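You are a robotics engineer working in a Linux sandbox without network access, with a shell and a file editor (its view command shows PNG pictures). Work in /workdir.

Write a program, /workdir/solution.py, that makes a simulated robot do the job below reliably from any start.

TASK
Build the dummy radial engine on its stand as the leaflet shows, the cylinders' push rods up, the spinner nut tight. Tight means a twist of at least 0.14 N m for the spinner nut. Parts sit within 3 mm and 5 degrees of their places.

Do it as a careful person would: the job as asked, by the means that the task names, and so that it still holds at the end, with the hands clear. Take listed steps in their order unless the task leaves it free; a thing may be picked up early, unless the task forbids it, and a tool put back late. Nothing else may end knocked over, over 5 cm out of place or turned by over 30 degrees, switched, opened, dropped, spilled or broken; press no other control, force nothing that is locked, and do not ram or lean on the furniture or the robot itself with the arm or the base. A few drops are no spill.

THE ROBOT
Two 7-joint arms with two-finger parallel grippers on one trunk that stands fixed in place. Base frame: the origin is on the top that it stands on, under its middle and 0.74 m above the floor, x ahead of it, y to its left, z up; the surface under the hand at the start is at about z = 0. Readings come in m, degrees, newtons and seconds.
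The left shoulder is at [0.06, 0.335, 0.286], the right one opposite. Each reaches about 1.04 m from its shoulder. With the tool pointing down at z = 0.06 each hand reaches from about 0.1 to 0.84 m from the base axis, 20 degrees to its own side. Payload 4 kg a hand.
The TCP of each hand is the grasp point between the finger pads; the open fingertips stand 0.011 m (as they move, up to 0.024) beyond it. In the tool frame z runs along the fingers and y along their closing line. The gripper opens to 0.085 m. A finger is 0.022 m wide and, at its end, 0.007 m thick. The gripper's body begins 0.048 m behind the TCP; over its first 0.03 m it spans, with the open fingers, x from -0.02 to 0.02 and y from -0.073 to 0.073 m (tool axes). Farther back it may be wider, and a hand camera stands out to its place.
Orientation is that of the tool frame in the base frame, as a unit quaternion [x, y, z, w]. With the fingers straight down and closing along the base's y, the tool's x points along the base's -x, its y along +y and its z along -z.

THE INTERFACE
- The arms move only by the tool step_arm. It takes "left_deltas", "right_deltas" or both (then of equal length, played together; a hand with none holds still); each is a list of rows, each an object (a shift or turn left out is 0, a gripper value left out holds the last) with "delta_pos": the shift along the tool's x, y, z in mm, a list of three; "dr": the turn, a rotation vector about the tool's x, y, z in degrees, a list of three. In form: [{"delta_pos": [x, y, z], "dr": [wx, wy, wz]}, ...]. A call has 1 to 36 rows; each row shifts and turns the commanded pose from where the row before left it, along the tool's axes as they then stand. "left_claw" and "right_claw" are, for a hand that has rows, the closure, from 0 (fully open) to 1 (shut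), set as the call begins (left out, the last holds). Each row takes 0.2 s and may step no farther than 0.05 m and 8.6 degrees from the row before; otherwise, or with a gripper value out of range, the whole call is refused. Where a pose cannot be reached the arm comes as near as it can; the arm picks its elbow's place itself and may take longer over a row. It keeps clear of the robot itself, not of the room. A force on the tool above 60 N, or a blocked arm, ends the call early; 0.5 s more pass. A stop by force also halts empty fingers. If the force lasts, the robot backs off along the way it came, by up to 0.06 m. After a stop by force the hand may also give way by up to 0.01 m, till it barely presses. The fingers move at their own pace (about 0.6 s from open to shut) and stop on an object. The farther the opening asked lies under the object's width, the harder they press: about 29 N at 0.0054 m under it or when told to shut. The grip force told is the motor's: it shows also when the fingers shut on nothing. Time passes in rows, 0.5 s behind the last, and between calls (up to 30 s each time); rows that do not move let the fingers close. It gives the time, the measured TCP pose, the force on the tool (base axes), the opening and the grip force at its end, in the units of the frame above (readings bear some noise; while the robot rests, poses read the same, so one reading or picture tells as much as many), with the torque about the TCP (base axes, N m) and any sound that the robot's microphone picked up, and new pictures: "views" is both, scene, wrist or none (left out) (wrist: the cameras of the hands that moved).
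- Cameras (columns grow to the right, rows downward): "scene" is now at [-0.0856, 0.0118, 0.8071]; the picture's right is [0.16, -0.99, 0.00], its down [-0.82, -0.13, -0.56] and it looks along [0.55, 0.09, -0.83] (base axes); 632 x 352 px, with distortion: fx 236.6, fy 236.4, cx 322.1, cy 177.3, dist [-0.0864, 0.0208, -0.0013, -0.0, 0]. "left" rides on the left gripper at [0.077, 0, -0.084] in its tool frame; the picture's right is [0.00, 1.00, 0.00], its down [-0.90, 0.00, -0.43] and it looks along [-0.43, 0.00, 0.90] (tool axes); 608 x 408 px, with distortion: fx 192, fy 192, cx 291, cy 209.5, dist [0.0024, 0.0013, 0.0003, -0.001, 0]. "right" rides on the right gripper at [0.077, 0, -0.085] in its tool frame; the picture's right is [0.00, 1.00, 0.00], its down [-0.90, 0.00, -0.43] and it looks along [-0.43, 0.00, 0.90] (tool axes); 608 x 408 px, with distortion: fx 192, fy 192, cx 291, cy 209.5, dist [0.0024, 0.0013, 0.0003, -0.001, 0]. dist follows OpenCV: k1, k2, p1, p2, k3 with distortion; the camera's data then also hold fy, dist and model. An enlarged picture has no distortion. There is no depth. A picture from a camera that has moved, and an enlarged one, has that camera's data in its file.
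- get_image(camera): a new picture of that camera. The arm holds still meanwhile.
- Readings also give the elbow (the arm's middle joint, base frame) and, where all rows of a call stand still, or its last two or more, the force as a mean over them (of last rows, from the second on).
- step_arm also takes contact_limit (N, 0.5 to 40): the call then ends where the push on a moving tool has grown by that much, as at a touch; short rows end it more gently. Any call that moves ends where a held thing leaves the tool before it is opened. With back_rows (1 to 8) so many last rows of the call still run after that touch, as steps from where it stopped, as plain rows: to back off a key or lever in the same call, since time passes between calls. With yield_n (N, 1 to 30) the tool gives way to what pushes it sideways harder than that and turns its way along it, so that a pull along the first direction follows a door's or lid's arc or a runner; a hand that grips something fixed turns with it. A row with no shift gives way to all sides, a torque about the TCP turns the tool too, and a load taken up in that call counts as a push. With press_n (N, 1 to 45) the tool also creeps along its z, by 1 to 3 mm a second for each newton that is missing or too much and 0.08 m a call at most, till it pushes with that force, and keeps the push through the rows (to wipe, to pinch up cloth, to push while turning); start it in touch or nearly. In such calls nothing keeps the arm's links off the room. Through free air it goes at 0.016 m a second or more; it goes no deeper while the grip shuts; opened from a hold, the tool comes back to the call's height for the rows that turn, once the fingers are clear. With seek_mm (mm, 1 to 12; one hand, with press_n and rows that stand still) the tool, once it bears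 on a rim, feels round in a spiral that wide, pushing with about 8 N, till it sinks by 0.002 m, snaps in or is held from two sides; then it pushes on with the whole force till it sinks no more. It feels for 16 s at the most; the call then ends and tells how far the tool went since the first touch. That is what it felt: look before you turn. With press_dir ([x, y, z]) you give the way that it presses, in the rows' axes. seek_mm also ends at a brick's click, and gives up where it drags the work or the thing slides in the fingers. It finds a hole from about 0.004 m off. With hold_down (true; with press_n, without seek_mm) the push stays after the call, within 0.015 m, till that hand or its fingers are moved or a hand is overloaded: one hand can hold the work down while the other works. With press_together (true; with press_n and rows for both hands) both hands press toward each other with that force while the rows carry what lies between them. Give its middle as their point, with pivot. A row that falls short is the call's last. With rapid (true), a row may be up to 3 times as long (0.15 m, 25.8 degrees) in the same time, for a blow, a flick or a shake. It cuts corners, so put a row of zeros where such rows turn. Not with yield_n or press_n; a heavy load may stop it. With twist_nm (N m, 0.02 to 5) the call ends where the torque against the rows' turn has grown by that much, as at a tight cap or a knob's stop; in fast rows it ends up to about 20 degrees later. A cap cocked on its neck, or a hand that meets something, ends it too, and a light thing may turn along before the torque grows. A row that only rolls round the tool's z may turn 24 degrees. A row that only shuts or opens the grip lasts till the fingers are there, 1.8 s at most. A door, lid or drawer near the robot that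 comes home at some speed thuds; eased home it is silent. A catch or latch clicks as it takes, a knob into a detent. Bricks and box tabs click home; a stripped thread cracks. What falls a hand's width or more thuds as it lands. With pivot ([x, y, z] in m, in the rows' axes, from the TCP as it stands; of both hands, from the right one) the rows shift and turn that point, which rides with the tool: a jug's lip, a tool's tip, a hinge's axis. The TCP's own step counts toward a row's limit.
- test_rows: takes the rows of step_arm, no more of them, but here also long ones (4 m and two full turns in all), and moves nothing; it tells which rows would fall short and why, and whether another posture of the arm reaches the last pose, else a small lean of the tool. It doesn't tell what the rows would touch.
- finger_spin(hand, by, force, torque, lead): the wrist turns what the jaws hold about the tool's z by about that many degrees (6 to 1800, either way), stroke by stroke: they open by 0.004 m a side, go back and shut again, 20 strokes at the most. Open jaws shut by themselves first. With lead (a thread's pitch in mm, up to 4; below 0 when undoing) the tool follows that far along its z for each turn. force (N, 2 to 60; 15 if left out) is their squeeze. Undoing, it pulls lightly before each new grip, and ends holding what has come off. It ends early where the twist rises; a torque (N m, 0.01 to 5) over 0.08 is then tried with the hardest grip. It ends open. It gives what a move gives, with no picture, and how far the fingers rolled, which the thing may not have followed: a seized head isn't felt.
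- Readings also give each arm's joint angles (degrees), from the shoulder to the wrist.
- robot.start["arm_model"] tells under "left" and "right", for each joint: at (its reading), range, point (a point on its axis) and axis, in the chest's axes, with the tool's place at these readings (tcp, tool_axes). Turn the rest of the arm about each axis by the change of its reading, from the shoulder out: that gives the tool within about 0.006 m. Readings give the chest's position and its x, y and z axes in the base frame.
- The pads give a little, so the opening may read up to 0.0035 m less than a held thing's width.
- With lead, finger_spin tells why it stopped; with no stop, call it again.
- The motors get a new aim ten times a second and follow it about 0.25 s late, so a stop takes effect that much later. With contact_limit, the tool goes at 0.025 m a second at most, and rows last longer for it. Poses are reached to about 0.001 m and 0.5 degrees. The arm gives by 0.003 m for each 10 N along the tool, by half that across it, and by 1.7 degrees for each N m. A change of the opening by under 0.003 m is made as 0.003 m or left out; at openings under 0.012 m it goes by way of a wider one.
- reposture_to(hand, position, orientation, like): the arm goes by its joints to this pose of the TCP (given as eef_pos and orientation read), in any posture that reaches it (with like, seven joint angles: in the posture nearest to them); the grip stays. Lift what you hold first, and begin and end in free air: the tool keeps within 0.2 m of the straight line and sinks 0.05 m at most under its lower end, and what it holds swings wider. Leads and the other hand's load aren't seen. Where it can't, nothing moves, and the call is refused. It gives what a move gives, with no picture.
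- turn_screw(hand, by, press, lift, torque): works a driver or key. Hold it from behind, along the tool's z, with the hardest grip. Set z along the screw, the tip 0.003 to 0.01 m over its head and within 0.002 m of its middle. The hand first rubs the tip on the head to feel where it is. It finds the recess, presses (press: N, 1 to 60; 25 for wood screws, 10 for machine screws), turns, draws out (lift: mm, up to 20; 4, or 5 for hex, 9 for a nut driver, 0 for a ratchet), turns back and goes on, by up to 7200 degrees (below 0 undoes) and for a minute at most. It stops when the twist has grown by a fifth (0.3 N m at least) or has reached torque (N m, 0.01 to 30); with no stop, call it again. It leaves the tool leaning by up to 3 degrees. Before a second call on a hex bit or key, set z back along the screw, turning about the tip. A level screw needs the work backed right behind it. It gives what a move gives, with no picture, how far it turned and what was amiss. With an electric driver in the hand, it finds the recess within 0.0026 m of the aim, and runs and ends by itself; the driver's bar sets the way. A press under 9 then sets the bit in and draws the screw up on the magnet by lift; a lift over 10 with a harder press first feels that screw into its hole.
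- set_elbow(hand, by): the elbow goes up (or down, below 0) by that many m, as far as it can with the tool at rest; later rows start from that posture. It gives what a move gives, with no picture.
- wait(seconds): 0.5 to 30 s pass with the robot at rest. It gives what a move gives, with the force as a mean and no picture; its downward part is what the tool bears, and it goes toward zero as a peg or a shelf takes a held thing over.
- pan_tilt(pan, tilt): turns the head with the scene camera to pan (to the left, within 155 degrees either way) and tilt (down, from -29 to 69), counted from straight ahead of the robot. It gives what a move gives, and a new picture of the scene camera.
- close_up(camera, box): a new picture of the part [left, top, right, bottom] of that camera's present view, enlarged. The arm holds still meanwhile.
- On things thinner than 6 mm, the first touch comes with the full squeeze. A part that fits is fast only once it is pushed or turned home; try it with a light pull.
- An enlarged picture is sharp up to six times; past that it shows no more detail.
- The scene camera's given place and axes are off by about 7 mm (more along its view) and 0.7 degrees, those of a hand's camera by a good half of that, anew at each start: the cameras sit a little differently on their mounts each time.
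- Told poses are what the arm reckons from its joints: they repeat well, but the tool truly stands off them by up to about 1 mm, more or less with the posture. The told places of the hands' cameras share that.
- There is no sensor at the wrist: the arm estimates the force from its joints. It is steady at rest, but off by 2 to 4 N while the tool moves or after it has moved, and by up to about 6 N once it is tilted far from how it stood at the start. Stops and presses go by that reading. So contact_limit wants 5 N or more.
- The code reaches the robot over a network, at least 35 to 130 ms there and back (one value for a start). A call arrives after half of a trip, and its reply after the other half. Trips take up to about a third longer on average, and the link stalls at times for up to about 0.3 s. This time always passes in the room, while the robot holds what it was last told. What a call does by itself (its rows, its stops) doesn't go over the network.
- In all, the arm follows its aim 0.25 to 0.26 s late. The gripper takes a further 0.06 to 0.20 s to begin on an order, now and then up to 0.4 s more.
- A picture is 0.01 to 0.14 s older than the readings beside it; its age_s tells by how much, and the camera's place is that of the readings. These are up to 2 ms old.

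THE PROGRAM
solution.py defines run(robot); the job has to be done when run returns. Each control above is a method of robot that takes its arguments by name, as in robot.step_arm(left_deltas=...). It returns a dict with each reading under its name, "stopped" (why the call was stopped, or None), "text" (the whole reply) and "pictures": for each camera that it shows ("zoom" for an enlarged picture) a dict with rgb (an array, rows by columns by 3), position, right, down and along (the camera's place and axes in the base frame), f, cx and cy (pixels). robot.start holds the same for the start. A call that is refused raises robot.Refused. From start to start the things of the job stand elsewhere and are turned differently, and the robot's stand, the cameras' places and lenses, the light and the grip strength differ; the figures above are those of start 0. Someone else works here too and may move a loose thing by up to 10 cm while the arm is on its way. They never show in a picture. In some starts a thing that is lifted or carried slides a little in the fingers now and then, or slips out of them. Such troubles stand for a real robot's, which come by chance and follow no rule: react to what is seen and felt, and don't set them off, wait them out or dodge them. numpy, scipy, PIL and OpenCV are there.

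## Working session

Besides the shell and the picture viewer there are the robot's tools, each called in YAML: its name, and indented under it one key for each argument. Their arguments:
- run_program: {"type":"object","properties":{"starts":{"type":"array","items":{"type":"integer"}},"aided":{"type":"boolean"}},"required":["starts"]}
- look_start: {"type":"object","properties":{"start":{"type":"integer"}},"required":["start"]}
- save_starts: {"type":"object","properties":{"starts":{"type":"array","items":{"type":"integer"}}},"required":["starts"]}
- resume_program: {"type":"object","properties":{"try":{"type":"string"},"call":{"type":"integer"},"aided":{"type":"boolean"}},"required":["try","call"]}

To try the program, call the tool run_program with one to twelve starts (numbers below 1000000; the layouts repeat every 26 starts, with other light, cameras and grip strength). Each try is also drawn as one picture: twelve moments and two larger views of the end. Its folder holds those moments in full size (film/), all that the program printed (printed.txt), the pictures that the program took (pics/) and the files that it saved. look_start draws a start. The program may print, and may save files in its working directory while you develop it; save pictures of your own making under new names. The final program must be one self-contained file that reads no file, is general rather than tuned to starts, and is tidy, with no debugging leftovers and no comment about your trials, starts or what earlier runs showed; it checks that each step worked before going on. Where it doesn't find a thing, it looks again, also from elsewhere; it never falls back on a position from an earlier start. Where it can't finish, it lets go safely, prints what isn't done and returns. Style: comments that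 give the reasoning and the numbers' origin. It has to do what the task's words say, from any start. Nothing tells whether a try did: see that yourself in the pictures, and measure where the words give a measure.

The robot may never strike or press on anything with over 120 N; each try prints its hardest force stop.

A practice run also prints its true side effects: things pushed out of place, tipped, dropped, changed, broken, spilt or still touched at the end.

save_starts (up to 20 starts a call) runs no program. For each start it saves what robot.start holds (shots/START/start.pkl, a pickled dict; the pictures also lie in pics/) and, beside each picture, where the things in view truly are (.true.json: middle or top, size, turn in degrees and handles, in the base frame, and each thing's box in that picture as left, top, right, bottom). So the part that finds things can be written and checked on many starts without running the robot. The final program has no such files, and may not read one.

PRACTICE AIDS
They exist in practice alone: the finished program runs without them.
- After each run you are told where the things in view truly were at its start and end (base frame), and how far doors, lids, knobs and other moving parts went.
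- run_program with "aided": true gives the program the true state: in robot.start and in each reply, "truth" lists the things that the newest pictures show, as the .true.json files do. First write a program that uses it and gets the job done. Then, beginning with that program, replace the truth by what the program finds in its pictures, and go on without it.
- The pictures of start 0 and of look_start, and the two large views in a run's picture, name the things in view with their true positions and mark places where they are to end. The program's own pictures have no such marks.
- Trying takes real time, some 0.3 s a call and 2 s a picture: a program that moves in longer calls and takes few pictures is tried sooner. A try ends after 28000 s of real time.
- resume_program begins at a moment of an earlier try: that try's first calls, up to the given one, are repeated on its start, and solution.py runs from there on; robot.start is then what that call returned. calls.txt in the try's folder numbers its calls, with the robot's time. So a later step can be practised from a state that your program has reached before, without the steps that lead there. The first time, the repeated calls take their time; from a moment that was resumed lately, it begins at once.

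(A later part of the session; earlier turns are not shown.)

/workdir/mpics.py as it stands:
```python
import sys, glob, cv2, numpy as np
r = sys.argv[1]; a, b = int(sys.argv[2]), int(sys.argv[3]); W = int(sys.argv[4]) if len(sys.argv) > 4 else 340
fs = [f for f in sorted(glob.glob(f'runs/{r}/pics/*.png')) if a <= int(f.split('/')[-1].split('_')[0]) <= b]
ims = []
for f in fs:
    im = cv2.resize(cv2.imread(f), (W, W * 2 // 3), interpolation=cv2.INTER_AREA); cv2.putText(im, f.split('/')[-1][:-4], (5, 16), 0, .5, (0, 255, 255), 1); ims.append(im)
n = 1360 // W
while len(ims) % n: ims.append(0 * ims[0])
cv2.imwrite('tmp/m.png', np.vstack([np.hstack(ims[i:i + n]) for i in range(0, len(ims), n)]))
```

run_program:
  starts: [414,415,416,417,418,419,420,421,422,423,424,425]

```text
start 414: the program ran to its end; ended at 868 s after 377 calls; force stops 0; side effects: none; picture: runs/055_start414/film.png
truly, at the start (base frame, m): finned cylinder middle [0.698, 0.254, 0.015], turned 92.0 degrees; finned cylinder middle [0.836, 0.273, 0.015], turned 122.0 degrees; finned cylinder middle [0.509, 0.044, 0.015], turned -155.0 degrees; finned cylinder middle [0.602, 0.218, 0.015], turned 75.0 degrees; finned cylinder middle [0.488, 0.251, 0.015], turned 145.0 degrees; finned cylinder middle [0.683, 0.122, 0.015], turned 50.0 degrees; finned cylinder middle [0.779, 0.124, 0.015], turned 177.0 degrees; crankcase cover middle [0.088, 0.161, 0.015], turned -62.0 degrees; ignition ring middle [-0.004, 0.241, 0.005], turned -179.0 degrees; drive hub middle [0.27, 0.259, 0.006], turned -62.0 degrees; wooden propeller middle [0.481, 0.352, 0.006], turned 6.0 degrees; propeller washer middle [0.232, 0.144, 0.016], turned -145.0 degrees; spinner nut middle [0.285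, 0.365, 0.013], turned 93.0 degrees; leaflet middle [0.371, -0.136, 0.133], turned 175.0 degrees; washer peg middle [0.232, 0.144, 0.011], turned -145.0 degrees
truly, at the end (base frame, m): finned cylinder middle [0.375, 0.21, 0.059], turned 115.0 degrees; finned cylinder middle [0.446, 0.121, 0.059], turned -39.0 degrees; finned cylinder middle [0.355, 0.121, 0.059], turned -141.0 degrees; finned cylinder middle [0.426, 0.21, 0.059], turned 64.0 degrees; finned cylinder middle [0.343, 0.17, 0.059], turned 167.0 degrees; finned cylinder middle [0.457, 0.17, 0.059], turned 13.0 degrees; finned cylinder middle [0.4, 0.099, 0.059], turned -90.0 degrees; crankcase cover middle [0.4, 0.157, 0.083], turned -62.0 degrees; ignition ring middle [0.4, 0.157, 0.087], turned -179.0 degrees; drive hub middle [0.4, 0.157, 0.104], turned -68.0 degrees; wooden propeller middle [0.4, 0.157, 0.116], turned 1.0 degrees; propeller washer middle [0.4, 0.157, 0.124], turned -141.0 degrees; spinner nut middle [0.4, 0.157, 0.143], turned -51.0 degrees
The engine is built and its nut is tight.

start 415: the program ran to its end; ended at 979 s after 463 calls; force stops 0; side effects: none; picture: runs/055_start415/film.png
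truly, at the start (base frame, m): finned cylinder middle [0.671, 0.39, 0.015], turned 34.0 degrees; finned cylinder middle [0.833, 0.377, 0.015], turned -17.0 degrees; finned cylinder middle [0.527, 0.37, 0.015], turned -48.0 degrees; finned cylinder middle [0.622, 0.147, 0.015], turned -31.0 degrees; finned cylinder middle [0.324, 0.243, 0.015], turned 152.0 degrees; finned cylinder middle [0.705, 0.209, 0.015], turned 174.0 degrees; finned cylinder middle [0.89, 0.158, 0.015], turned -120.0 degrees; crankcase cover middle [0.32, 0.14, 0.015], turned 164.0 degrees; ignition ring middle [0.112, 0.222, 0.005], turned -128.0 degrees; drive hub middle [0.513, 0.103, 0.006], turned -4.0 degrees; wooden propeller middle [0.367, 0.33, 0.006], turned 166.0 degrees; propeller washer middle [0.226, 0.19, 0.016], turned -174.0 degrees; spinner nut middle [0.211, 0.366, 0.013], turned -151.0 degrees; leaflet middle [0.395, -0.067, 0.133], turned 169.0 degrees; washer peg middle [0.226, 0.19, 0.011], turned -174.0 degrees
truly, at the end (base frame, m): finned cylinder middle [0.507, 0.22, 0.059], turned 13.0 degrees; finned cylinder middle [0.476, 0.259, 0.059], turned 64.0 degrees; finned cylinder middle [0.45, 0.148, 0.059], turned -90.0 degrees; finned cylinder middle [0.496, 0.17, 0.059], turned -39.0 degrees; finned cylinder middle [0.393, 0.22, 0.059], turned 167.0 degrees; finned cylinder middle [0.404, 0.17, 0.059], turned -141.0 degrees; finned cylinder middle [0.425, 0.259, 0.059], turned 115.0 degrees; crankcase cover middle [0.45, 0.207, 0.083], turned 164.0 degrees; ignition ring middle [0.45, 0.207, 0.087], turned -128.0 degrees; drive hub middle [0.45, 0.207, 0.104], turned -54.0 degrees; wooden propeller middle [0.45, 0.207, 0.116], turned -179.0 degrees; propeller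 washer middle [0.45, 0.207, 0.124], turned -174.0 degrees; spinner nut middle [0.45, 0.207, 0.143], turned 80.0 degrees
Setback: the drive hub slipped out.
Setback: the spinner nut slipped out.
Setback: the spinner nut slipped out.
The engine is built and its nut is tight.

start 416: the program ran to its end; ended at 930 s after 445 calls; force stops 0; side effects: none; picture: runs/055_start416/film.png
truly, at the start (base frame, m): finned cylinder middle [0.373, 0.018, 0.015], turned -125.0 degrees; finned cylinder middle [0.347, 0.126, 0.015], turned -91.0 degrees; finned cylinder middle [0.653, 0.086, 0.015], turned 71.0 degrees; finned cylinder middle [0.572, 0.018, 0.015], turned 30.0 degrees; finned cylinder middle [0.356, -0.187, 0.015], turned -57.0 degrees; finned cylinder middle [0.193, 0.005, 0.015], turned -161.0 degrees; finned cylinder middle [0.367, -0.08, 0.015], turned 51.0 degrees; crankcase cover middle [0.548, 0.314, 0.015], turned -10.0 degrees; ignition ring middle [0.632, 0.525, 0.005], turned 178.0 degrees; drive hub middle [0.809, 0.253, 0.006], turned -88.0 degrees; wooden propeller middle [0.594, 0.113, 0.006], turned -134.0 degrees; propeller washer middle [0.694, 0.274, 0.016], turned 35.0 degrees; spinner nut middle [0.629, 0.22, 0.013], turned 114.0 degrees; leaflet middle [0.372, 0.402, 0.133], turned 52.0 degrees
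truly, at the end (base frame, m): finned cylinder middle [0.434, 0.122, 0.059], turned -122.0 degrees; finned cylinder middle [0.484, 0.117, 0.059], turned -71.0 degrees; finned cylinder middle [0.423, 0.214, 0.059], turned 135.0 degrees; finned cylinder middle [0.514, 0.203, 0.059], turned 32.0 degrees; finned cylinder middle [0.52, 0.153, 0.059], turned -19.0 degrees; finned cylinder middle [0.406, 0.165, 0.059], turned -173.0 degrees; finned cylinder middle [0.471, 0.23, 0.059], turned 83.0 degrees; crankcase cover middle [0.465, 0.172, 0.083], turned 4.0 degrees; ignition ring middle [0.464, 0.172, 0.087], turned -166.0 degrees; drive hub middle [0.465, 0.172, 0.104], turned -68.0 degrees; wooden propeller middle [0.464, 0.172, 0.116], turned -135.0 degrees; propeller washer middle [0.465, 0.172, 0.124], turned 52.0 degrees; spinner nut middle [0.465, 0.172, 0.143], turned -173.0 degrees
The engine is built and its nut is tight.

start 417: the program ran to its end; ended at 428 s after 231 calls; force stops 0; side effects: none; picture: runs/055_start417/film.png
truly, at the start (base frame, m): finned cylinder middle [0.883, 0.304, 0.015], turned 37.0 degrees; finned cylinder middle [0.575, 0.292, 0.015], turned -74.0 degrees; finned cylinder middle [0.698, 0.323, 0.015], turned -54.0 degrees; finned cylinder middle [0.77, 0.402, 0.015], turned 164.0 degrees; finned cylinder middle [0.577, 0.134, 0.015], turned -45.0 degrees; finned cylinder middle [0.68, 0.118, 0.015], turned -22.0 degrees; finned cylinder middle [0.822, 0.203, 0.015], turned -54.0 degrees; crankcase cover middle [0.281, 0.233, 0.015], turned -178.0 degrees; ignition ring middle [0.306, 0.113, 0.005], turned -147.0 degrees; drive hub middle [0.117, 0.148, 0.006], turned 49.0 degrees; wooden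 propeller middle [0.373, 0.386, 0.006], turned 16.0 degrees; propeller washer middle [0.183, 0.305, 0.016], turned 171.0 degrees; spinner nut middle [0.614, 0.405, 0.013], turned -148.0 degrees; leaflet middle [0.474, -0.072, 0.133], turned -173.0 degrees; washer peg middle [0.183, 0.305, 0.011], turned 171.0 degrees
truly, at the end (base frame, m): finned cylinder middle [0.475, 0.26, 0.059], turned 64.0 degrees; finned cylinder middle [0.45, 0.148, 0.059], turned -90.0 degrees; finned cylinder middle [0.496, 0.171, 0.059], turned -38.0 degrees; finned cylinder middle [0.393, 0.22, 0.059], turned 167.0 degrees; finned cylinder middle [0.575, 0.188, 0.013], turned -13.0 degrees; finned cylinder middle [0.507, 0.22, 0.059], turned 13.0 degrees; finned cylinder middle [0.404, 0.171, 0.059], turned -141.0 degrees; crankcase cover middle [0.281, 0.233, 0.015], turned -178.0 degrees; ignition ring middle [0.306, 0.113, 0.005], turned -147.0 degrees; drive hub middle [0.117, 0.148, 0.006], turned 49.0 degrees; wooden propeller middle [0.373, 0.386, 0.006], turned 16.0 degrees; propeller washer middle [0.183, 0.305, 0.016], turned 171.0 degrees; spinner nut middle [0.614, 0.405, 0.013], turned -148.0 degrees
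Setback: the fingers missed the cylinder.
Not finished: no cylinder can be found and reached. Still to be fitted: cylinder, cover, ignition ring, drive hub, propeller, washer, spinner nut.

start 418: the program ran to its end; ended at 899 s after 400 calls; force stops 0; side effects: none; picture: runs/055_start418/film.png
truly, at the start (base frame, m): finned cylinder middle [0.282, -0.265, 0.015], turned -108.0 degrees; finned cylinder middle [0.191, -0.057, 0.015], turned 31.0 degrees; finned cylinder middle [0.261, 0.173, 0.015], turned 35.0 degrees; finned cylinder middle [0.268, -0.11, 0.015], turned 70.0 degrees; finned cylinder middle [0.392, 0.0, 0.015], turned 130.0 degrees; finned cylinder middle [0.225, 0.077, 0.015], turned 125.0 degrees; finned cylinder middle [0.368, 0.108, 0.015], turned 108.0 degrees; crankcase cover middle [0.622, 0.219, 0.015], turned 62.0 degrees; ignition ring middle [0.767, 0.411, 0.005], turned 94.0 degrees; drive hub middle [0.58, 0.294, 0.006], turned -170.0 degrees; wooden propeller middle [0.652, 0.087, 0.006], turned -125.0 degrees; propeller washer middle [0.68, 0.299, 0.016], turned 26.0 degrees; spinner nut middle [0.755, 0.2, 0.013], turned -163.0 degrees; leaflet middle [0.405, 0.415, 0.133], turned 36.0 degrees
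truly, at the end (base frame, m): finned cylinder middle [0.484, 0.117, 0.059], turned -70.0 degrees; finned cylinder middle [0.514, 0.203, 0.059], turned 32.0 degrees; finned cylinder middle [0.52, 0.153, 0.059], turned -18.0 degrees; finned cylinder middle [0.471, 0.23, 0.059], turned 84.0 degrees; finned cylinder middle [0.407, 0.165, 0.059], turned -173.0 degrees; finned cylinder middle [0.434, 0.123, 0.059], turned -122.0 degrees; finned cylinder middle [0.424, 0.213, 0.059], turned 135.0 degrees; crankcase cover middle [0.464, 0.172, 0.083], turned 49.0 degrees; ignition ring middle [0.463, 0.171, 0.087], turned 80.0 degrees; drive hub middle [0.464, 0.172, 0.104], turned 175.0 degrees; wooden propeller middle [0.464, 0.172, 0.116], turned -135.0 degrees; propeller washer middle [0.465, 0.172, 0.124], turned 10.0 degrees; spinner nut middle [0.465, 0.172, 0.143], turned -127.0 degrees
The engine is built and its nut is tight.

start 419: the program ran to its end; ended at 889 s after 409 calls; force stops 0; side effects: none; picture: runs/055_start419/film.png
truly, at the start (base frame, m): finned cylinder middle [0.617, 0.224, 0.015], turned 65.0 degrees; finned cylinder middle [0.864, 0.27, 0.015], turned -147.0 degrees; finned cylinder middle [0.601, 0.368, 0.015], turned 89.0 degrees; finned cylinder middle [0.798, 0.192, 0.015], turned 159.0 degrees; finned cylinder middle [0.709, 0.295, 0.015], turned 85.0 degrees; finned cylinder middle [0.555, 0.098, 0.015], turned -128.0 degrees; finned cylinder middle [0.702, 0.115, 0.015], turned 23.0 degrees; crankcase cover middle [0.22, 0.141, 0.015], turned 136.0 degrees; ignition ring middle [0.054, 0.191, 0.005], turned -111.0 degrees; drive hub middle [0.325, 0.059, 0.006], turned 173.0 degrees; wooden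 propeller middle [0.434, 0.277, 0.006], turned 158.0 degrees; propeller washer middle [0.257, 0.306, 0.016], turned 149.0 degrees; spinner nut middle [0.343, 0.371, 0.013], turned 75.0 degrees; leaflet middle [0.458, -0.115, 0.133], turned 170.0 degrees; washer peg middle [0.257, 0.306, 0.011], turned 149.0 degrees
truly, at the end (base frame, m): finned cylinder middle [0.375, 0.21, 0.059], turned 116.0 degrees; finned cylinder middle [0.4, 0.098, 0.059], turned -90.0 degrees; finned cylinder middle [0.426, 0.209, 0.059], turned 64.0 degrees; finned cylinder middle [0.343, 0.17, 0.059], turned 168.0 degrees; finned cylinder middle [0.457, 0.17, 0.059], turned 13.0 degrees; finned cylinder middle [0.354, 0.121, 0.059], turned -141.0 degrees; finned cylinder middle [0.446, 0.12, 0.059], turned -38.0 degrees; crankcase cover middle [0.4, 0.157, 0.083], turned 136.0 degrees; ignition ring middle [0.4, 0.157, 0.087], turned -111.0 degrees; drive hub middle [0.4, 0.157, 0.104], turned -157.0 degrees; wooden propeller middle [0.4, 0.157, 0.116], turned -179.0 degrees; propeller washer middle [0.4, 0.157, 0.124], turned 144.0 degrees; spinner nut middle [0.4, 0.157, 0.143], turned -61.0 degrees
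Setback: the fingers missed the cylinder.
The engine is built and its nut is tight.

start 420: the program ran to its end; ended at 1084 s after 449 calls; force stops 0; side effects: none; picture: runs/055_start420/film.png
truly, at the start (base frame, m): finned cylinder middle [0.533, 0.276, 0.015], turned -97.0 degrees; finned cylinder middle [0.674, 0.285, 0.015], turned 154.0 degrees; finned cylinder middle [0.549, 0.076, 0.015], turned -123.0 degrees; finned cylinder middle [0.762, 0.098, 0.015], turned 97.0 degrees; finned cylinder middle [0.78, 0.249, 0.015], turned 30.0 degrees; finned cylinder middle [0.596, 0.31, 0.015], turned -64.0 degrees; finned cylinder middle [0.64, 0.085, 0.015], turned 10.0 degrees; crankcase cover middle [0.172, 0.132, 0.015], turned 40.0 degrees; ignition ring middle [0.069, 0.228, 0.005], turned -107.0 degrees; drive hub middle [0.02, 0.127, 0.006], turned 132.0 degrees; wooden propeller middle [0.359, 0.269, 0.006], turned 166.0 degrees; propeller washer middle [0.198, 0.321, 0.016], turned -159.0 degrees; spinner nut middle [0.289, 0.18, 0.013], turned 144.0 degrees; leaflet middle [0.4, -0.113, 0.133], turned 179.0 degrees; washer peg middle [0.198, 0.321, 0.011], turned -159.0 degrees
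truly, at the end (base frame, m): finned cylinder middle [0.4, 0.099, 0.059], turned -90.0 degrees; finned cylinder middle [0.343, 0.17, 0.059], turned 167.0 degrees; finned cylinder middle [0.354, 0.121, 0.059], turned -142.0 degrees; finned cylinder middle [0.375, 0.209, 0.059], turned 115.0 degrees; finned cylinder middle [0.425, 0.209, 0.059], turned 64.0 degrees; finned cylinder middle [0.446, 0.121, 0.059], turned -39.0 degrees; finned cylinder middle [0.457, 0.17, 0.059], turned 13.0 degrees; crankcase cover middle [0.4, 0.157, 0.083], turned 40.0 degrees; ignition ring middle [0.4, 0.156, 0.087], turned -108.0 degrees; drive hub middle [0.4, 0.157, 0.104], turned 132.0 degrees; wooden propeller middle [0.4, 0.157, 0.116], turned -179.0 degrees; propeller washer middle [0.4, 0.157, 0.124], turned -158.0 degrees; spinner nut middle [0.4, 0.157, 0.143], turned -124.0 degrees
The engine is built and its nut is tight.

start 421: the program ran to its end; ended at 973 s after 445 calls; force stops 0; side effects: none; picture: runs/055_start421/film.png
truly, at the start (base frame, m): finned cylinder middle [0.477, 0.3, 0.015], turned 9.0 degrees; finned cylinder middle [0.546, 0.244, 0.015], turned -77.0 degrees; finned cylinder middle [0.7, 0.173, 0.015], turned 70.0 degrees; finned cylinder middle [0.609, 0.192, 0.015], turned 81.0 degrees; finned cylinder middle [0.724, 0.064, 0.015], turned 180.0 degrees; finned cylinder middle [0.812, 0.151, 0.015], turned -143.0 degrees; finned cylinder middle [0.561, 0.086, 0.015], turned 10.0 degrees; crankcase cover middle [0.169, 0.04, 0.015], turned 92.0 degrees; ignition ring middle [-0.034, 0.154, 0.005], turned -58.0 degrees; drive hub middle [0.497, 0.089, 0.006], turned -104.0 degrees; wooden propeller middle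 [0.27, 0.174, 0.006], turned 96.0 degrees; propeller washer middle [0.162, 0.359, 0.016], turned 171.0 degrees; spinner nut middle [0.195, 0.125, 0.013], turned -103.0 degrees; leaflet middle [0.453, -0.122, 0.133], turned 164.0 degrees
truly, at the end (base frame, m): finned cylinder middle [0.446, 0.121, 0.059], turned -38.0 degrees; finned cylinder middle [0.4, 0.099, 0.059], turned -90.0 degrees; finned cylinder middle [0.425, 0.21, 0.059], turned 64.0 degrees; finned cylinder middle [0.375, 0.21, 0.059], turned 116.0 degrees; finned cylinder middle [0.343, 0.17, 0.059], turned 167.0 degrees; finned cylinder middle [0.355, 0.121, 0.059], turned -141.0 degrees; finned cylinder middle [0.457, 0.17, 0.059], turned 13.0 degrees; crankcase cover middle [0.4, 0.157, 0.083], turned 92.0 degrees; ignition ring middle [0.4, 0.158, 0.087], turned -59.0 degrees; drive hub middle [0.4, 0.157, 0.104], turned -9.0 degrees; wooden propeller middle [0.4, 0.157, 0.116], turned 180.0 degrees; propeller washer middle [0.4, 0.157, 0.124], turned 173.0 degrees; spinner nut middle [0.4, 0.157, 0.143], turned -104.0 degrees
The engine is built and its nut is tight.

start 422: the program ran to its end; ended at 878 s after 407 calls; force stops 0; side effects: none; picture: runs/055_start422/film.png
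truly, at the start (base frame, m): finned cylinder middle [0.596, 0.264, 0.015], turned -47.0 degrees; finned cylinder middle [0.785, 0.066, 0.015], turned -3.0 degrees; finned cylinder middle [0.396, 0.351, 0.015], turned -151.0 degrees; finned cylinder middle [0.534, 0.096, 0.015], turned 94.0 degrees; finned cylinder middle [0.808, 0.248, 0.015], turned 81.0 degrees; finned cylinder middle [0.613, 0.178, 0.015], turned 126.0 degrees; finned cylinder middle [0.731, 0.264, 0.015], turned 42.0 degrees; crankcase cover middle [0.297, 0.291, 0.015], turned 72.0 degrees; ignition ring middle [0.328, 0.116, 0.005], turned 19.0 degrees; drive hub middle [0.296, 0.209, 0.006], turned 81.0 degrees; wooden propeller middle [0.622, 0.349, 0.006], turned -167.0 degrees; propeller washer middle [0.158, 0.314, 0.016], turned -157.0 degrees; spinner nut middle [0.146, 0.141, 0.013], turned -126.0 degrees; leaflet middle [0.43, -0.07, 0.133], turned 179.0 degrees
truly, at the end (base frame, m): finned cylinder middle [0.495, 0.17, 0.059], turned -39.0 degrees; finned cylinder middle [0.507, 0.22, 0.059], turned 13.0 degrees; finned cylinder middle [0.404, 0.171, 0.059], turned -142.0 degrees; finned cylinder middle [0.424, 0.26, 0.059], turned 116.0 degrees; finned cylinder middle [0.449, 0.148, 0.059], turned -90.0 degrees; finned cylinder middle [0.393, 0.22, 0.059], turned 167.0 degrees; finned cylinder middle [0.475, 0.259, 0.059], turned 64.0 degrees; crankcase cover middle [0.45, 0.207, 0.083], turned 72.0 degrees; ignition ring middle [0.45, 0.207, 0.087], turned 20.0 degrees; drive hub middle [0.45, 0.207, 0.104], turned 80.0 degrees; wooden propeller middle [0.45, 0.207, 0.116], turned -179.0 degrees; propeller washer middle [0.45, 0.207, 0.124], turned -99.0 degrees; spinner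 nut middle [0.45, 0.207, 0.143], turned 79.0 degrees
The engine is built and its nut is tight.

start 423: the program ran to its end; ended at 976 s after 422 calls; force stops 0; side effects: none; picture: runs/055_start423/film.png
truly, at the start (base frame, m): finned cylinder middle [0.601, 0.268, 0.015], turned 140.0 degrees; finned cylinder middle [0.693, 0.344, 0.015], turned 40.0 degrees; finned cylinder middle [0.701, 0.029, 0.015], turned -37.0 degrees; finned cylinder middle [0.685, 0.147, 0.015], turned 152.0 degrees; finned cylinder middle [0.532, 0.172, 0.015], turned -148.0 degrees; finned cylinder middle [0.446, 0.27, 0.015], turned -34.0 degrees; finned cylinder middle [0.61, 0.107, 0.015], turned 75.0 degrees; crankcase cover middle [-0.051, 0.2, 0.015], turned -3.0 degrees; ignition ring middle [0.07, 0.238, 0.005], turned -150.0 degrees; drive hub middle [0.213, 0.245, 0.006], turned -143.0 degrees; wooden propeller middle [0.291, 0.169, 0.006], turned -96.0 degrees; propeller washer middle [0.273, 0.346, 0.016], turned 159.0 degrees; spinner nut middle [0.352, 0.363, 0.013], turned 141.0 degrees; leaflet middle [0.404, -0.097, 0.133], turned 176.0 degrees
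truly, at the end (base frame, m): finned cylinder middle [0.343, 0.17, 0.059], turned 167.0 degrees; finned cylinder middle [0.425, 0.21, 0.059], turned 64.0 degrees; finned cylinder middle [0.446, 0.121, 0.059], turned -38.0 degrees; finned cylinder middle [0.4, 0.098, 0.059], turned -90.0 degrees; finned cylinder middle [0.354, 0.121, 0.059], turned -141.0 degrees; finned cylinder middle [0.457, 0.17, 0.059], turned 13.0 degrees; finned cylinder middle [0.374, 0.21, 0.059], turned 116.0 degrees; crankcase cover middle [0.4, 0.157, 0.083], turned -3.0 degrees; ignition ring middle [0.4, 0.157, 0.087], turned -150.0 degrees; drive hub middle [0.4, 0.157, 0.104], turned -143.0 degrees; wooden propeller middle [0.4, 0.157, 0.116], turned -179.0 degrees; propeller washer middle [0.4, 0.157, 0.124], turned 156.0 degrees; spinner nut middle [0.4, 0.157, 0.143], turned -41.0 degrees
The engine is built and its nut is tight.

start 424: the program ran to its end; ended at 933 s after 397 calls; force stops 0; side effects: none; picture: runs/055_start424/film.png
truly, at the start (base frame, m): finned cylinder middle [0.712, 0.342, 0.015], turned 36.0 degrees; finned cylinder middle [0.543, 0.25, 0.015], turned 19.0 degrees; finned cylinder middle [0.741, 0.199, 0.015], turned -169.0 degrees; finned cylinder middle [0.636, 0.245, 0.015], turned -155.0 degrees; finned cylinder middle [0.509, 0.08, 0.015], turned -169.0 degrees; finned cylinder middle [0.636, 0.136, 0.015], turned -87.0 degrees; finned cylinder middle [0.539, 0.148, 0.015], turned 96.0 degrees; crankcase cover middle [0.147, 0.159, 0.015], turned 11.0 degrees; ignition ring middle [-0.038, 0.285, 0.005], turned -165.0 degrees; drive hub middle [0.247, 0.036, 0.006], turned -34.0 degrees; wooden propeller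 middle [0.371, 0.311, 0.006], turned -5.0 degrees; propeller washer middle [0.171, 0.337, 0.016], turned -164.0 degrees; spinner nut middle [0.286, 0.13, 0.013], turned -172.0 degrees; leaflet middle [0.523, -0.114, 0.133], turned 171.0 degrees
truly, at the end (base frame, m): finned cylinder middle [0.425, 0.209, 0.059], turned 64.0 degrees; finned cylinder middle [0.457, 0.17, 0.059], turned 13.0 degrees; finned cylinder middle [0.354, 0.12, 0.059], turned -141.0 degrees; finned cylinder middle [0.4, 0.098, 0.059], turned -90.0 degrees; finned cylinder middle [0.343, 0.17, 0.059], turned 167.0 degrees; finned cylinder middle [0.446, 0.12, 0.059], turned -38.0 degrees; finned cylinder middle [0.375, 0.209, 0.059], turned 116.0 degrees; crankcase cover middle [0.4, 0.157, 0.083], turned 14.0 degrees; ignition ring middle [0.399, 0.157, 0.087], turned -165.0 degrees; drive hub middle [0.4, 0.157, 0.104], turned -34.0 degrees; wooden propeller middle [0.4, 0.157, 0.116], turned 1.0 degrees; propeller washer middle [0.4, 0.157, 0.124], turned -159.0 degrees; spinner nut middle [0.4, 0.157, 0.143], turned 109.0 degrees
The engine is built and its nut is tight.

start 425: the program ran to its end; ended at 1140 s after 461 calls; force stops 0; side effects: none; picture: runs/055_start425/film.png
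truly, at the start (base frame, m): finned cylinder middle [0.571, 0.159, 0.015], turned -112.0 degrees; finned cylinder middle [0.674, 0.265, 0.015], turned 118.0 degrees; finned cylinder middle [0.681, 0.035, 0.015], turned -159.0 degrees; finned cylinder middle [0.7, 0.177, 0.015], turned -144.0 degrees; finned cylinder middle [0.578, 0.339, 0.015], turned 157.0 degrees; finned cylinder middle [0.501, 0.105, 0.015], turned -114.0 degrees; finned cylinder middle [0.408, 0.173, 0.015], turned -97.0 degrees; crankcase cover middle [0.071, 0.142, 0.015], turned -175.0 degrees; ignition ring middle [-0.049, 0.321, 0.005], turned 49.0 degrees; drive hub middle [0.217, 0.056, 0.006], turned -124.0 degrees; wooden propeller middle [0.236, 0.295, 0.006], turned 159.0 degrees; propeller washer middle [0.075, 0.249, 0.016], turned -180.0 degrees; spinner nut middle [0.152, 0.138, 0.013], turned -9.0 degrees; leaflet middle [0.37, -0.126, 0.133], turned -177.0 degrees
truly, at the end (base frame, m): finned cylinder middle [0.356, 0.17, 0.059], turned 13.0 degrees; finned cylinder middle [0.274, 0.21, 0.059], turned 116.0 degrees; finned cylinder middle [0.254, 0.121, 0.059], turned -141.0 degrees; finned cylinder middle [0.3, 0.099, 0.059], turned -90.0 degrees; finned cylinder middle [0.243, 0.17, 0.059], turned 167.0 degrees; finned cylinder middle [0.325, 0.21, 0.059], turned 64.0 degrees; finned cylinder middle [0.346, 0.121, 0.059], turned -38.0 degrees; crankcase cover middle [0.3, 0.157, 0.083], turned -175.0 degrees; ignition ring middle [0.299, 0.158, 0.087], turned 78.0 degrees; drive hub middle [0.3, 0.157, 0.104], turned -129.0 degrees; wooden propeller middle [0.3, 0.157, 0.116], turned -180.0 degrees; propeller washer middle [0.3, 0.157, 0.124], turned -180.0 degrees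; spinner nut middle [0.3, 0.157, 0.143], turned -68.0 degrees
The engine is built and its nut is tight.
```

```bash
cd /workdir; grep -n wait runs/055_start417/calls.txt; ls runs/055_start417/pics/*.png | sed 's/.*\///' | tr '\n' ' ' | tail -c 1100; sed -n '150,231p' runs/055_start417/calls.txt | tr '\n' ';'
```

```text
67:67 131.5 s wait
230:230 423.9 s wait
000_left.png 000_right.png 000_scene.png 001_scene.png 002_scene.png 006_zoom.png 011_zoom.png 015_zoom.png 018_zoom.png 020_zoom.png 023_zoom.png 025_left.png 028_left.png 029_zoom.png 030_zoom.png 031_zoom.png 032_zoom.png 034_zoom.png 035_zoom.png 037_zoom.png 038_zoom.png 039_zoom.png 042_left.png 043_zoom.png 046_left.png 047_zoom.png 048_zoom.png 049_zoom.png 053_left.png 054_zoom.png 063_zoom.png 073_zoom.png 078_left.png 079_zoom.png 089_left.png 090_zoom.png 094_left.png 095_zoom.png 103_zoom.png 113_zoom.png 117_left.png 118_zoom.png 123_left.png 124_zoom.png 134_zoom.png 144_zoom.png 149_left.png 150_zoom.png 159_zoom.png 168_zoom.png 174_left.png 175_zoom.png 184_zoom.png 193_zoom.png 199_left.png 200_zoom.png 207_zoom.png 215_left.png 216_zoom.png 224_zoom.png 233_zoom.png 236_left.png 237_zoom.png 240_scene.png 241_zoom.png 242_scene.png 245_left.png 247_left.png 248_zoom.png 249_zoom.png 250_zoom.png 253_left.png 256_left.png 261_left.png 262_zoom.png 263_zoom.png 264_zoom.png 265_zoom.png 150 270.3 s step_arm;151 275.2 s reposture_to;152 276.3 s reposture_to;153 278.0 s step_arm;154 278.1 s close_up;155 279.5 s step_arm;156 280.3 s step_arm;157 281.0 s step_arm;158 281.8 s step_arm;159 282.9 s step_arm;160 283.6 s step_arm;161 285.2 s step_arm;162 286.6 s step_arm;163 286.6 s close_up;164 288.1 s step_arm;165 289.6 s reposture_to;166 300.0 s reposture_to;167 301.0 s step_arm;168 301.0 s get_image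;169 301.2 s close_up;170 304.0 s step_arm;171 306.4 s step_arm;172 307.9 s step_arm;173 309.4 s step_arm;174 312.9 s reposture_to;175 314.3 s step_arm;176 314.4 s close_up;177 316.7 s step_arm;178 317.6 s step_arm;179 318.5 s step_arm;180 319.9 s step_arm;181 323.1 s reposture_to;182 324.4 s step_arm;183 324.5 s get_image;184 324.7 s close_up;185 327.6 s step_arm;186 330.0 s step_arm;187 331.1 s step_arm;188 332.7 s step_arm;189 335.0 s reposture_to;190 336.7 s step_arm;191 336.8 s close_up;192 338.0 s step_arm;193 338.8 s step_arm;194 339.5 s step_arm;195 340.3 s step_arm;196 341.4 s step_arm;197 342.5 s step_arm;198 343.9 s step_arm;199 345.3 s step_arm;200 345.4 s close_up;201 346.6 s step_arm;202 349.1 s reposture_to;203 349.2 s get_image;204 349.4 s close_up;205 357.8 s reposture_to;206 359.1 s pan_tilt;207 359.2 s close_up;208 359.7 s get_image;209 362.8 s reposture_to;210 365.6 s reposture_to;211 365.6 s get_image;212 370.7 s reposture_to;213 370.7 s get_image;214 370.9 s close_up;215 375.4 s close_up;216 379.9 s close_up;217 388.1 s reposture_to;218 388.2 s get_image;219 392.0 s reposture_to;220 395.3 s reposture_to;221 395.4 s get_image;222 400.6 s reposture_to;223 404.6 s reposture_to;224 406.5 s reposture_to;225 406.6 s get_image;226 406.8 s close_up;227 411.8 s close_up;228 416.0 s close_up;229 420.8 s close_up;230 423.9 s wait;231 428.1 s reposture_to;
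```

```bash
cd /workdir && python mpics.py 055_start417 233 265 && cp tmp/m.png tmp/m1.png && python mpics.py 055_start417 78 124
```

```text
(no output)
```

View /workdir/tmp/m1.png

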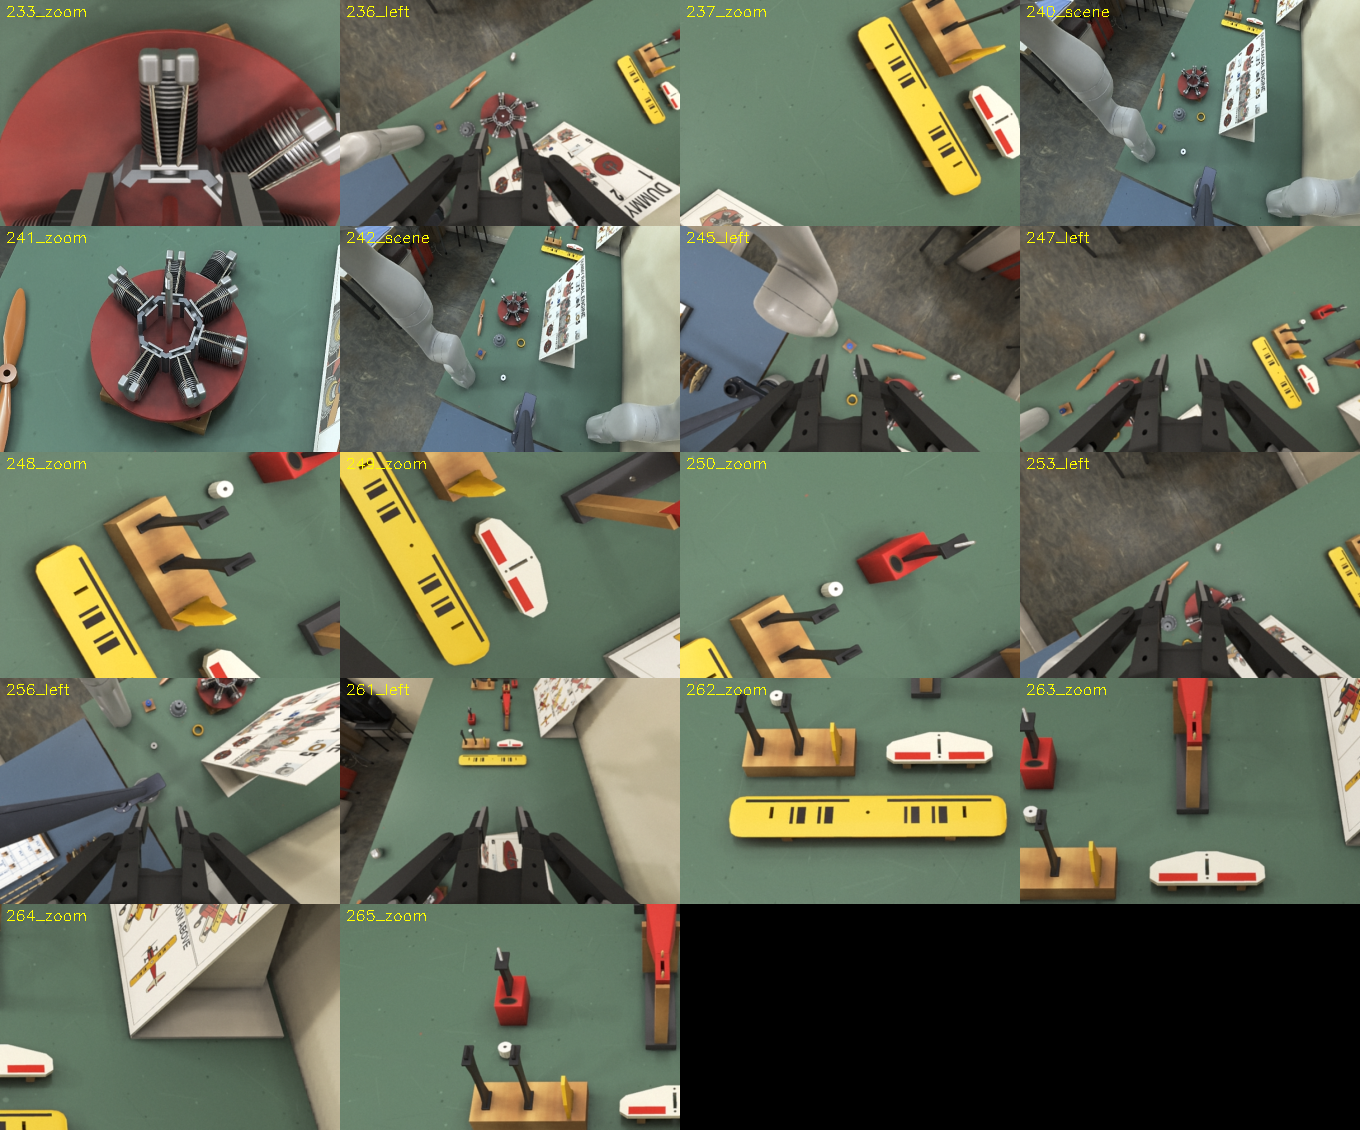

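View /workdir/tmp/m.png

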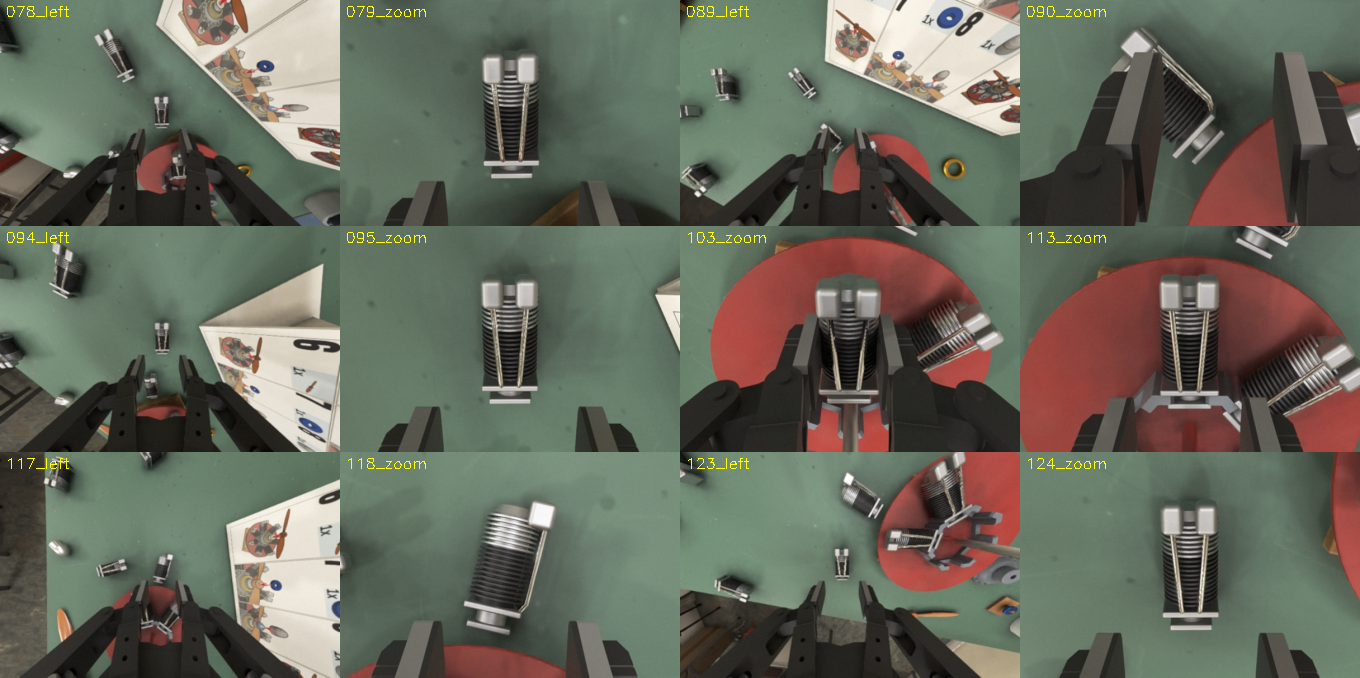

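```bash
cd /workdir && cat t_rim.py
```

```text
"""which nut poses near the rim have a plan: t_rim.py layout nfitted"""
import sys; from t_sim import *
def setup(k, nfit, things=None):
    rng = np.random.default_rng(k); robot = Fake(k, rng); cell = Cell(robot); p, table, bounds = ST[k]; all_things, lf = true_things(k)
    stand = frame(p - [.002, 0, 0]) @ about('z', round(heading(table[:3, 1]) / 5) * 5); table = about('z', heading(stand[:3, 0]) - 90)
    leaflet = frame(np.r_[lf['centre'][:2], 0]) @ about('z', lf['yaw'] + 180) @ shift(y=.0965)
    b = np.array(bounds); y = stand[:3, 3] @ table[:3, 1]; b[:, 1] = y - .25, y + .635
    cell.room = Room(stand, leaflet, table, b); job = W['job'] = Job(cell)
    for kind in STEPS[:nfit]: job.bench.fitted.append(Thing(kind, job.planner.seats(kind)[0]))
    if nfit > 10: cell.room.posts.append((0.118, 0.125))
    job.bench.things = [t for t in all_things if t.kind in STEPS[nfit:] and t.kind is not NUT]
    for t in job.bench.things: t.merit = 2.3
    job.bench.peg = [(PEG, frame(t.pose[:3, 3] * [1, 1, 0])) for t in all_things if t.kind is WASHER]
    return job
def describe(p): return p and (p.arm.side, 'DRAG' if p.grasp is None else (round(p.grasp.span / MM), np.round(p.grasp.leans).tolist(), len(p.way), round(p.cost)))
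if __name__ == '__main__':
    for nfit in 0, 12:
        job = setup(14, nfit); print(job.room.stand[:3, 3])
        for rest in NUT.rests[:2]:
            for dx in -.002, 0, .002:
                nut = Thing(NUT, NUT.lying(about('z', -35) @ rest, np.array([.311 + dx, .195])), 2.3); job.bench.things.append(nut)
                print(nfit, round(rest[2, 2], 2), dx, describe(job.planner.plan([nut])), len(list(job.planner.options(nut, job.bench.obstacles(but=nut)))))
                job.bench.things.remove(nut)
```

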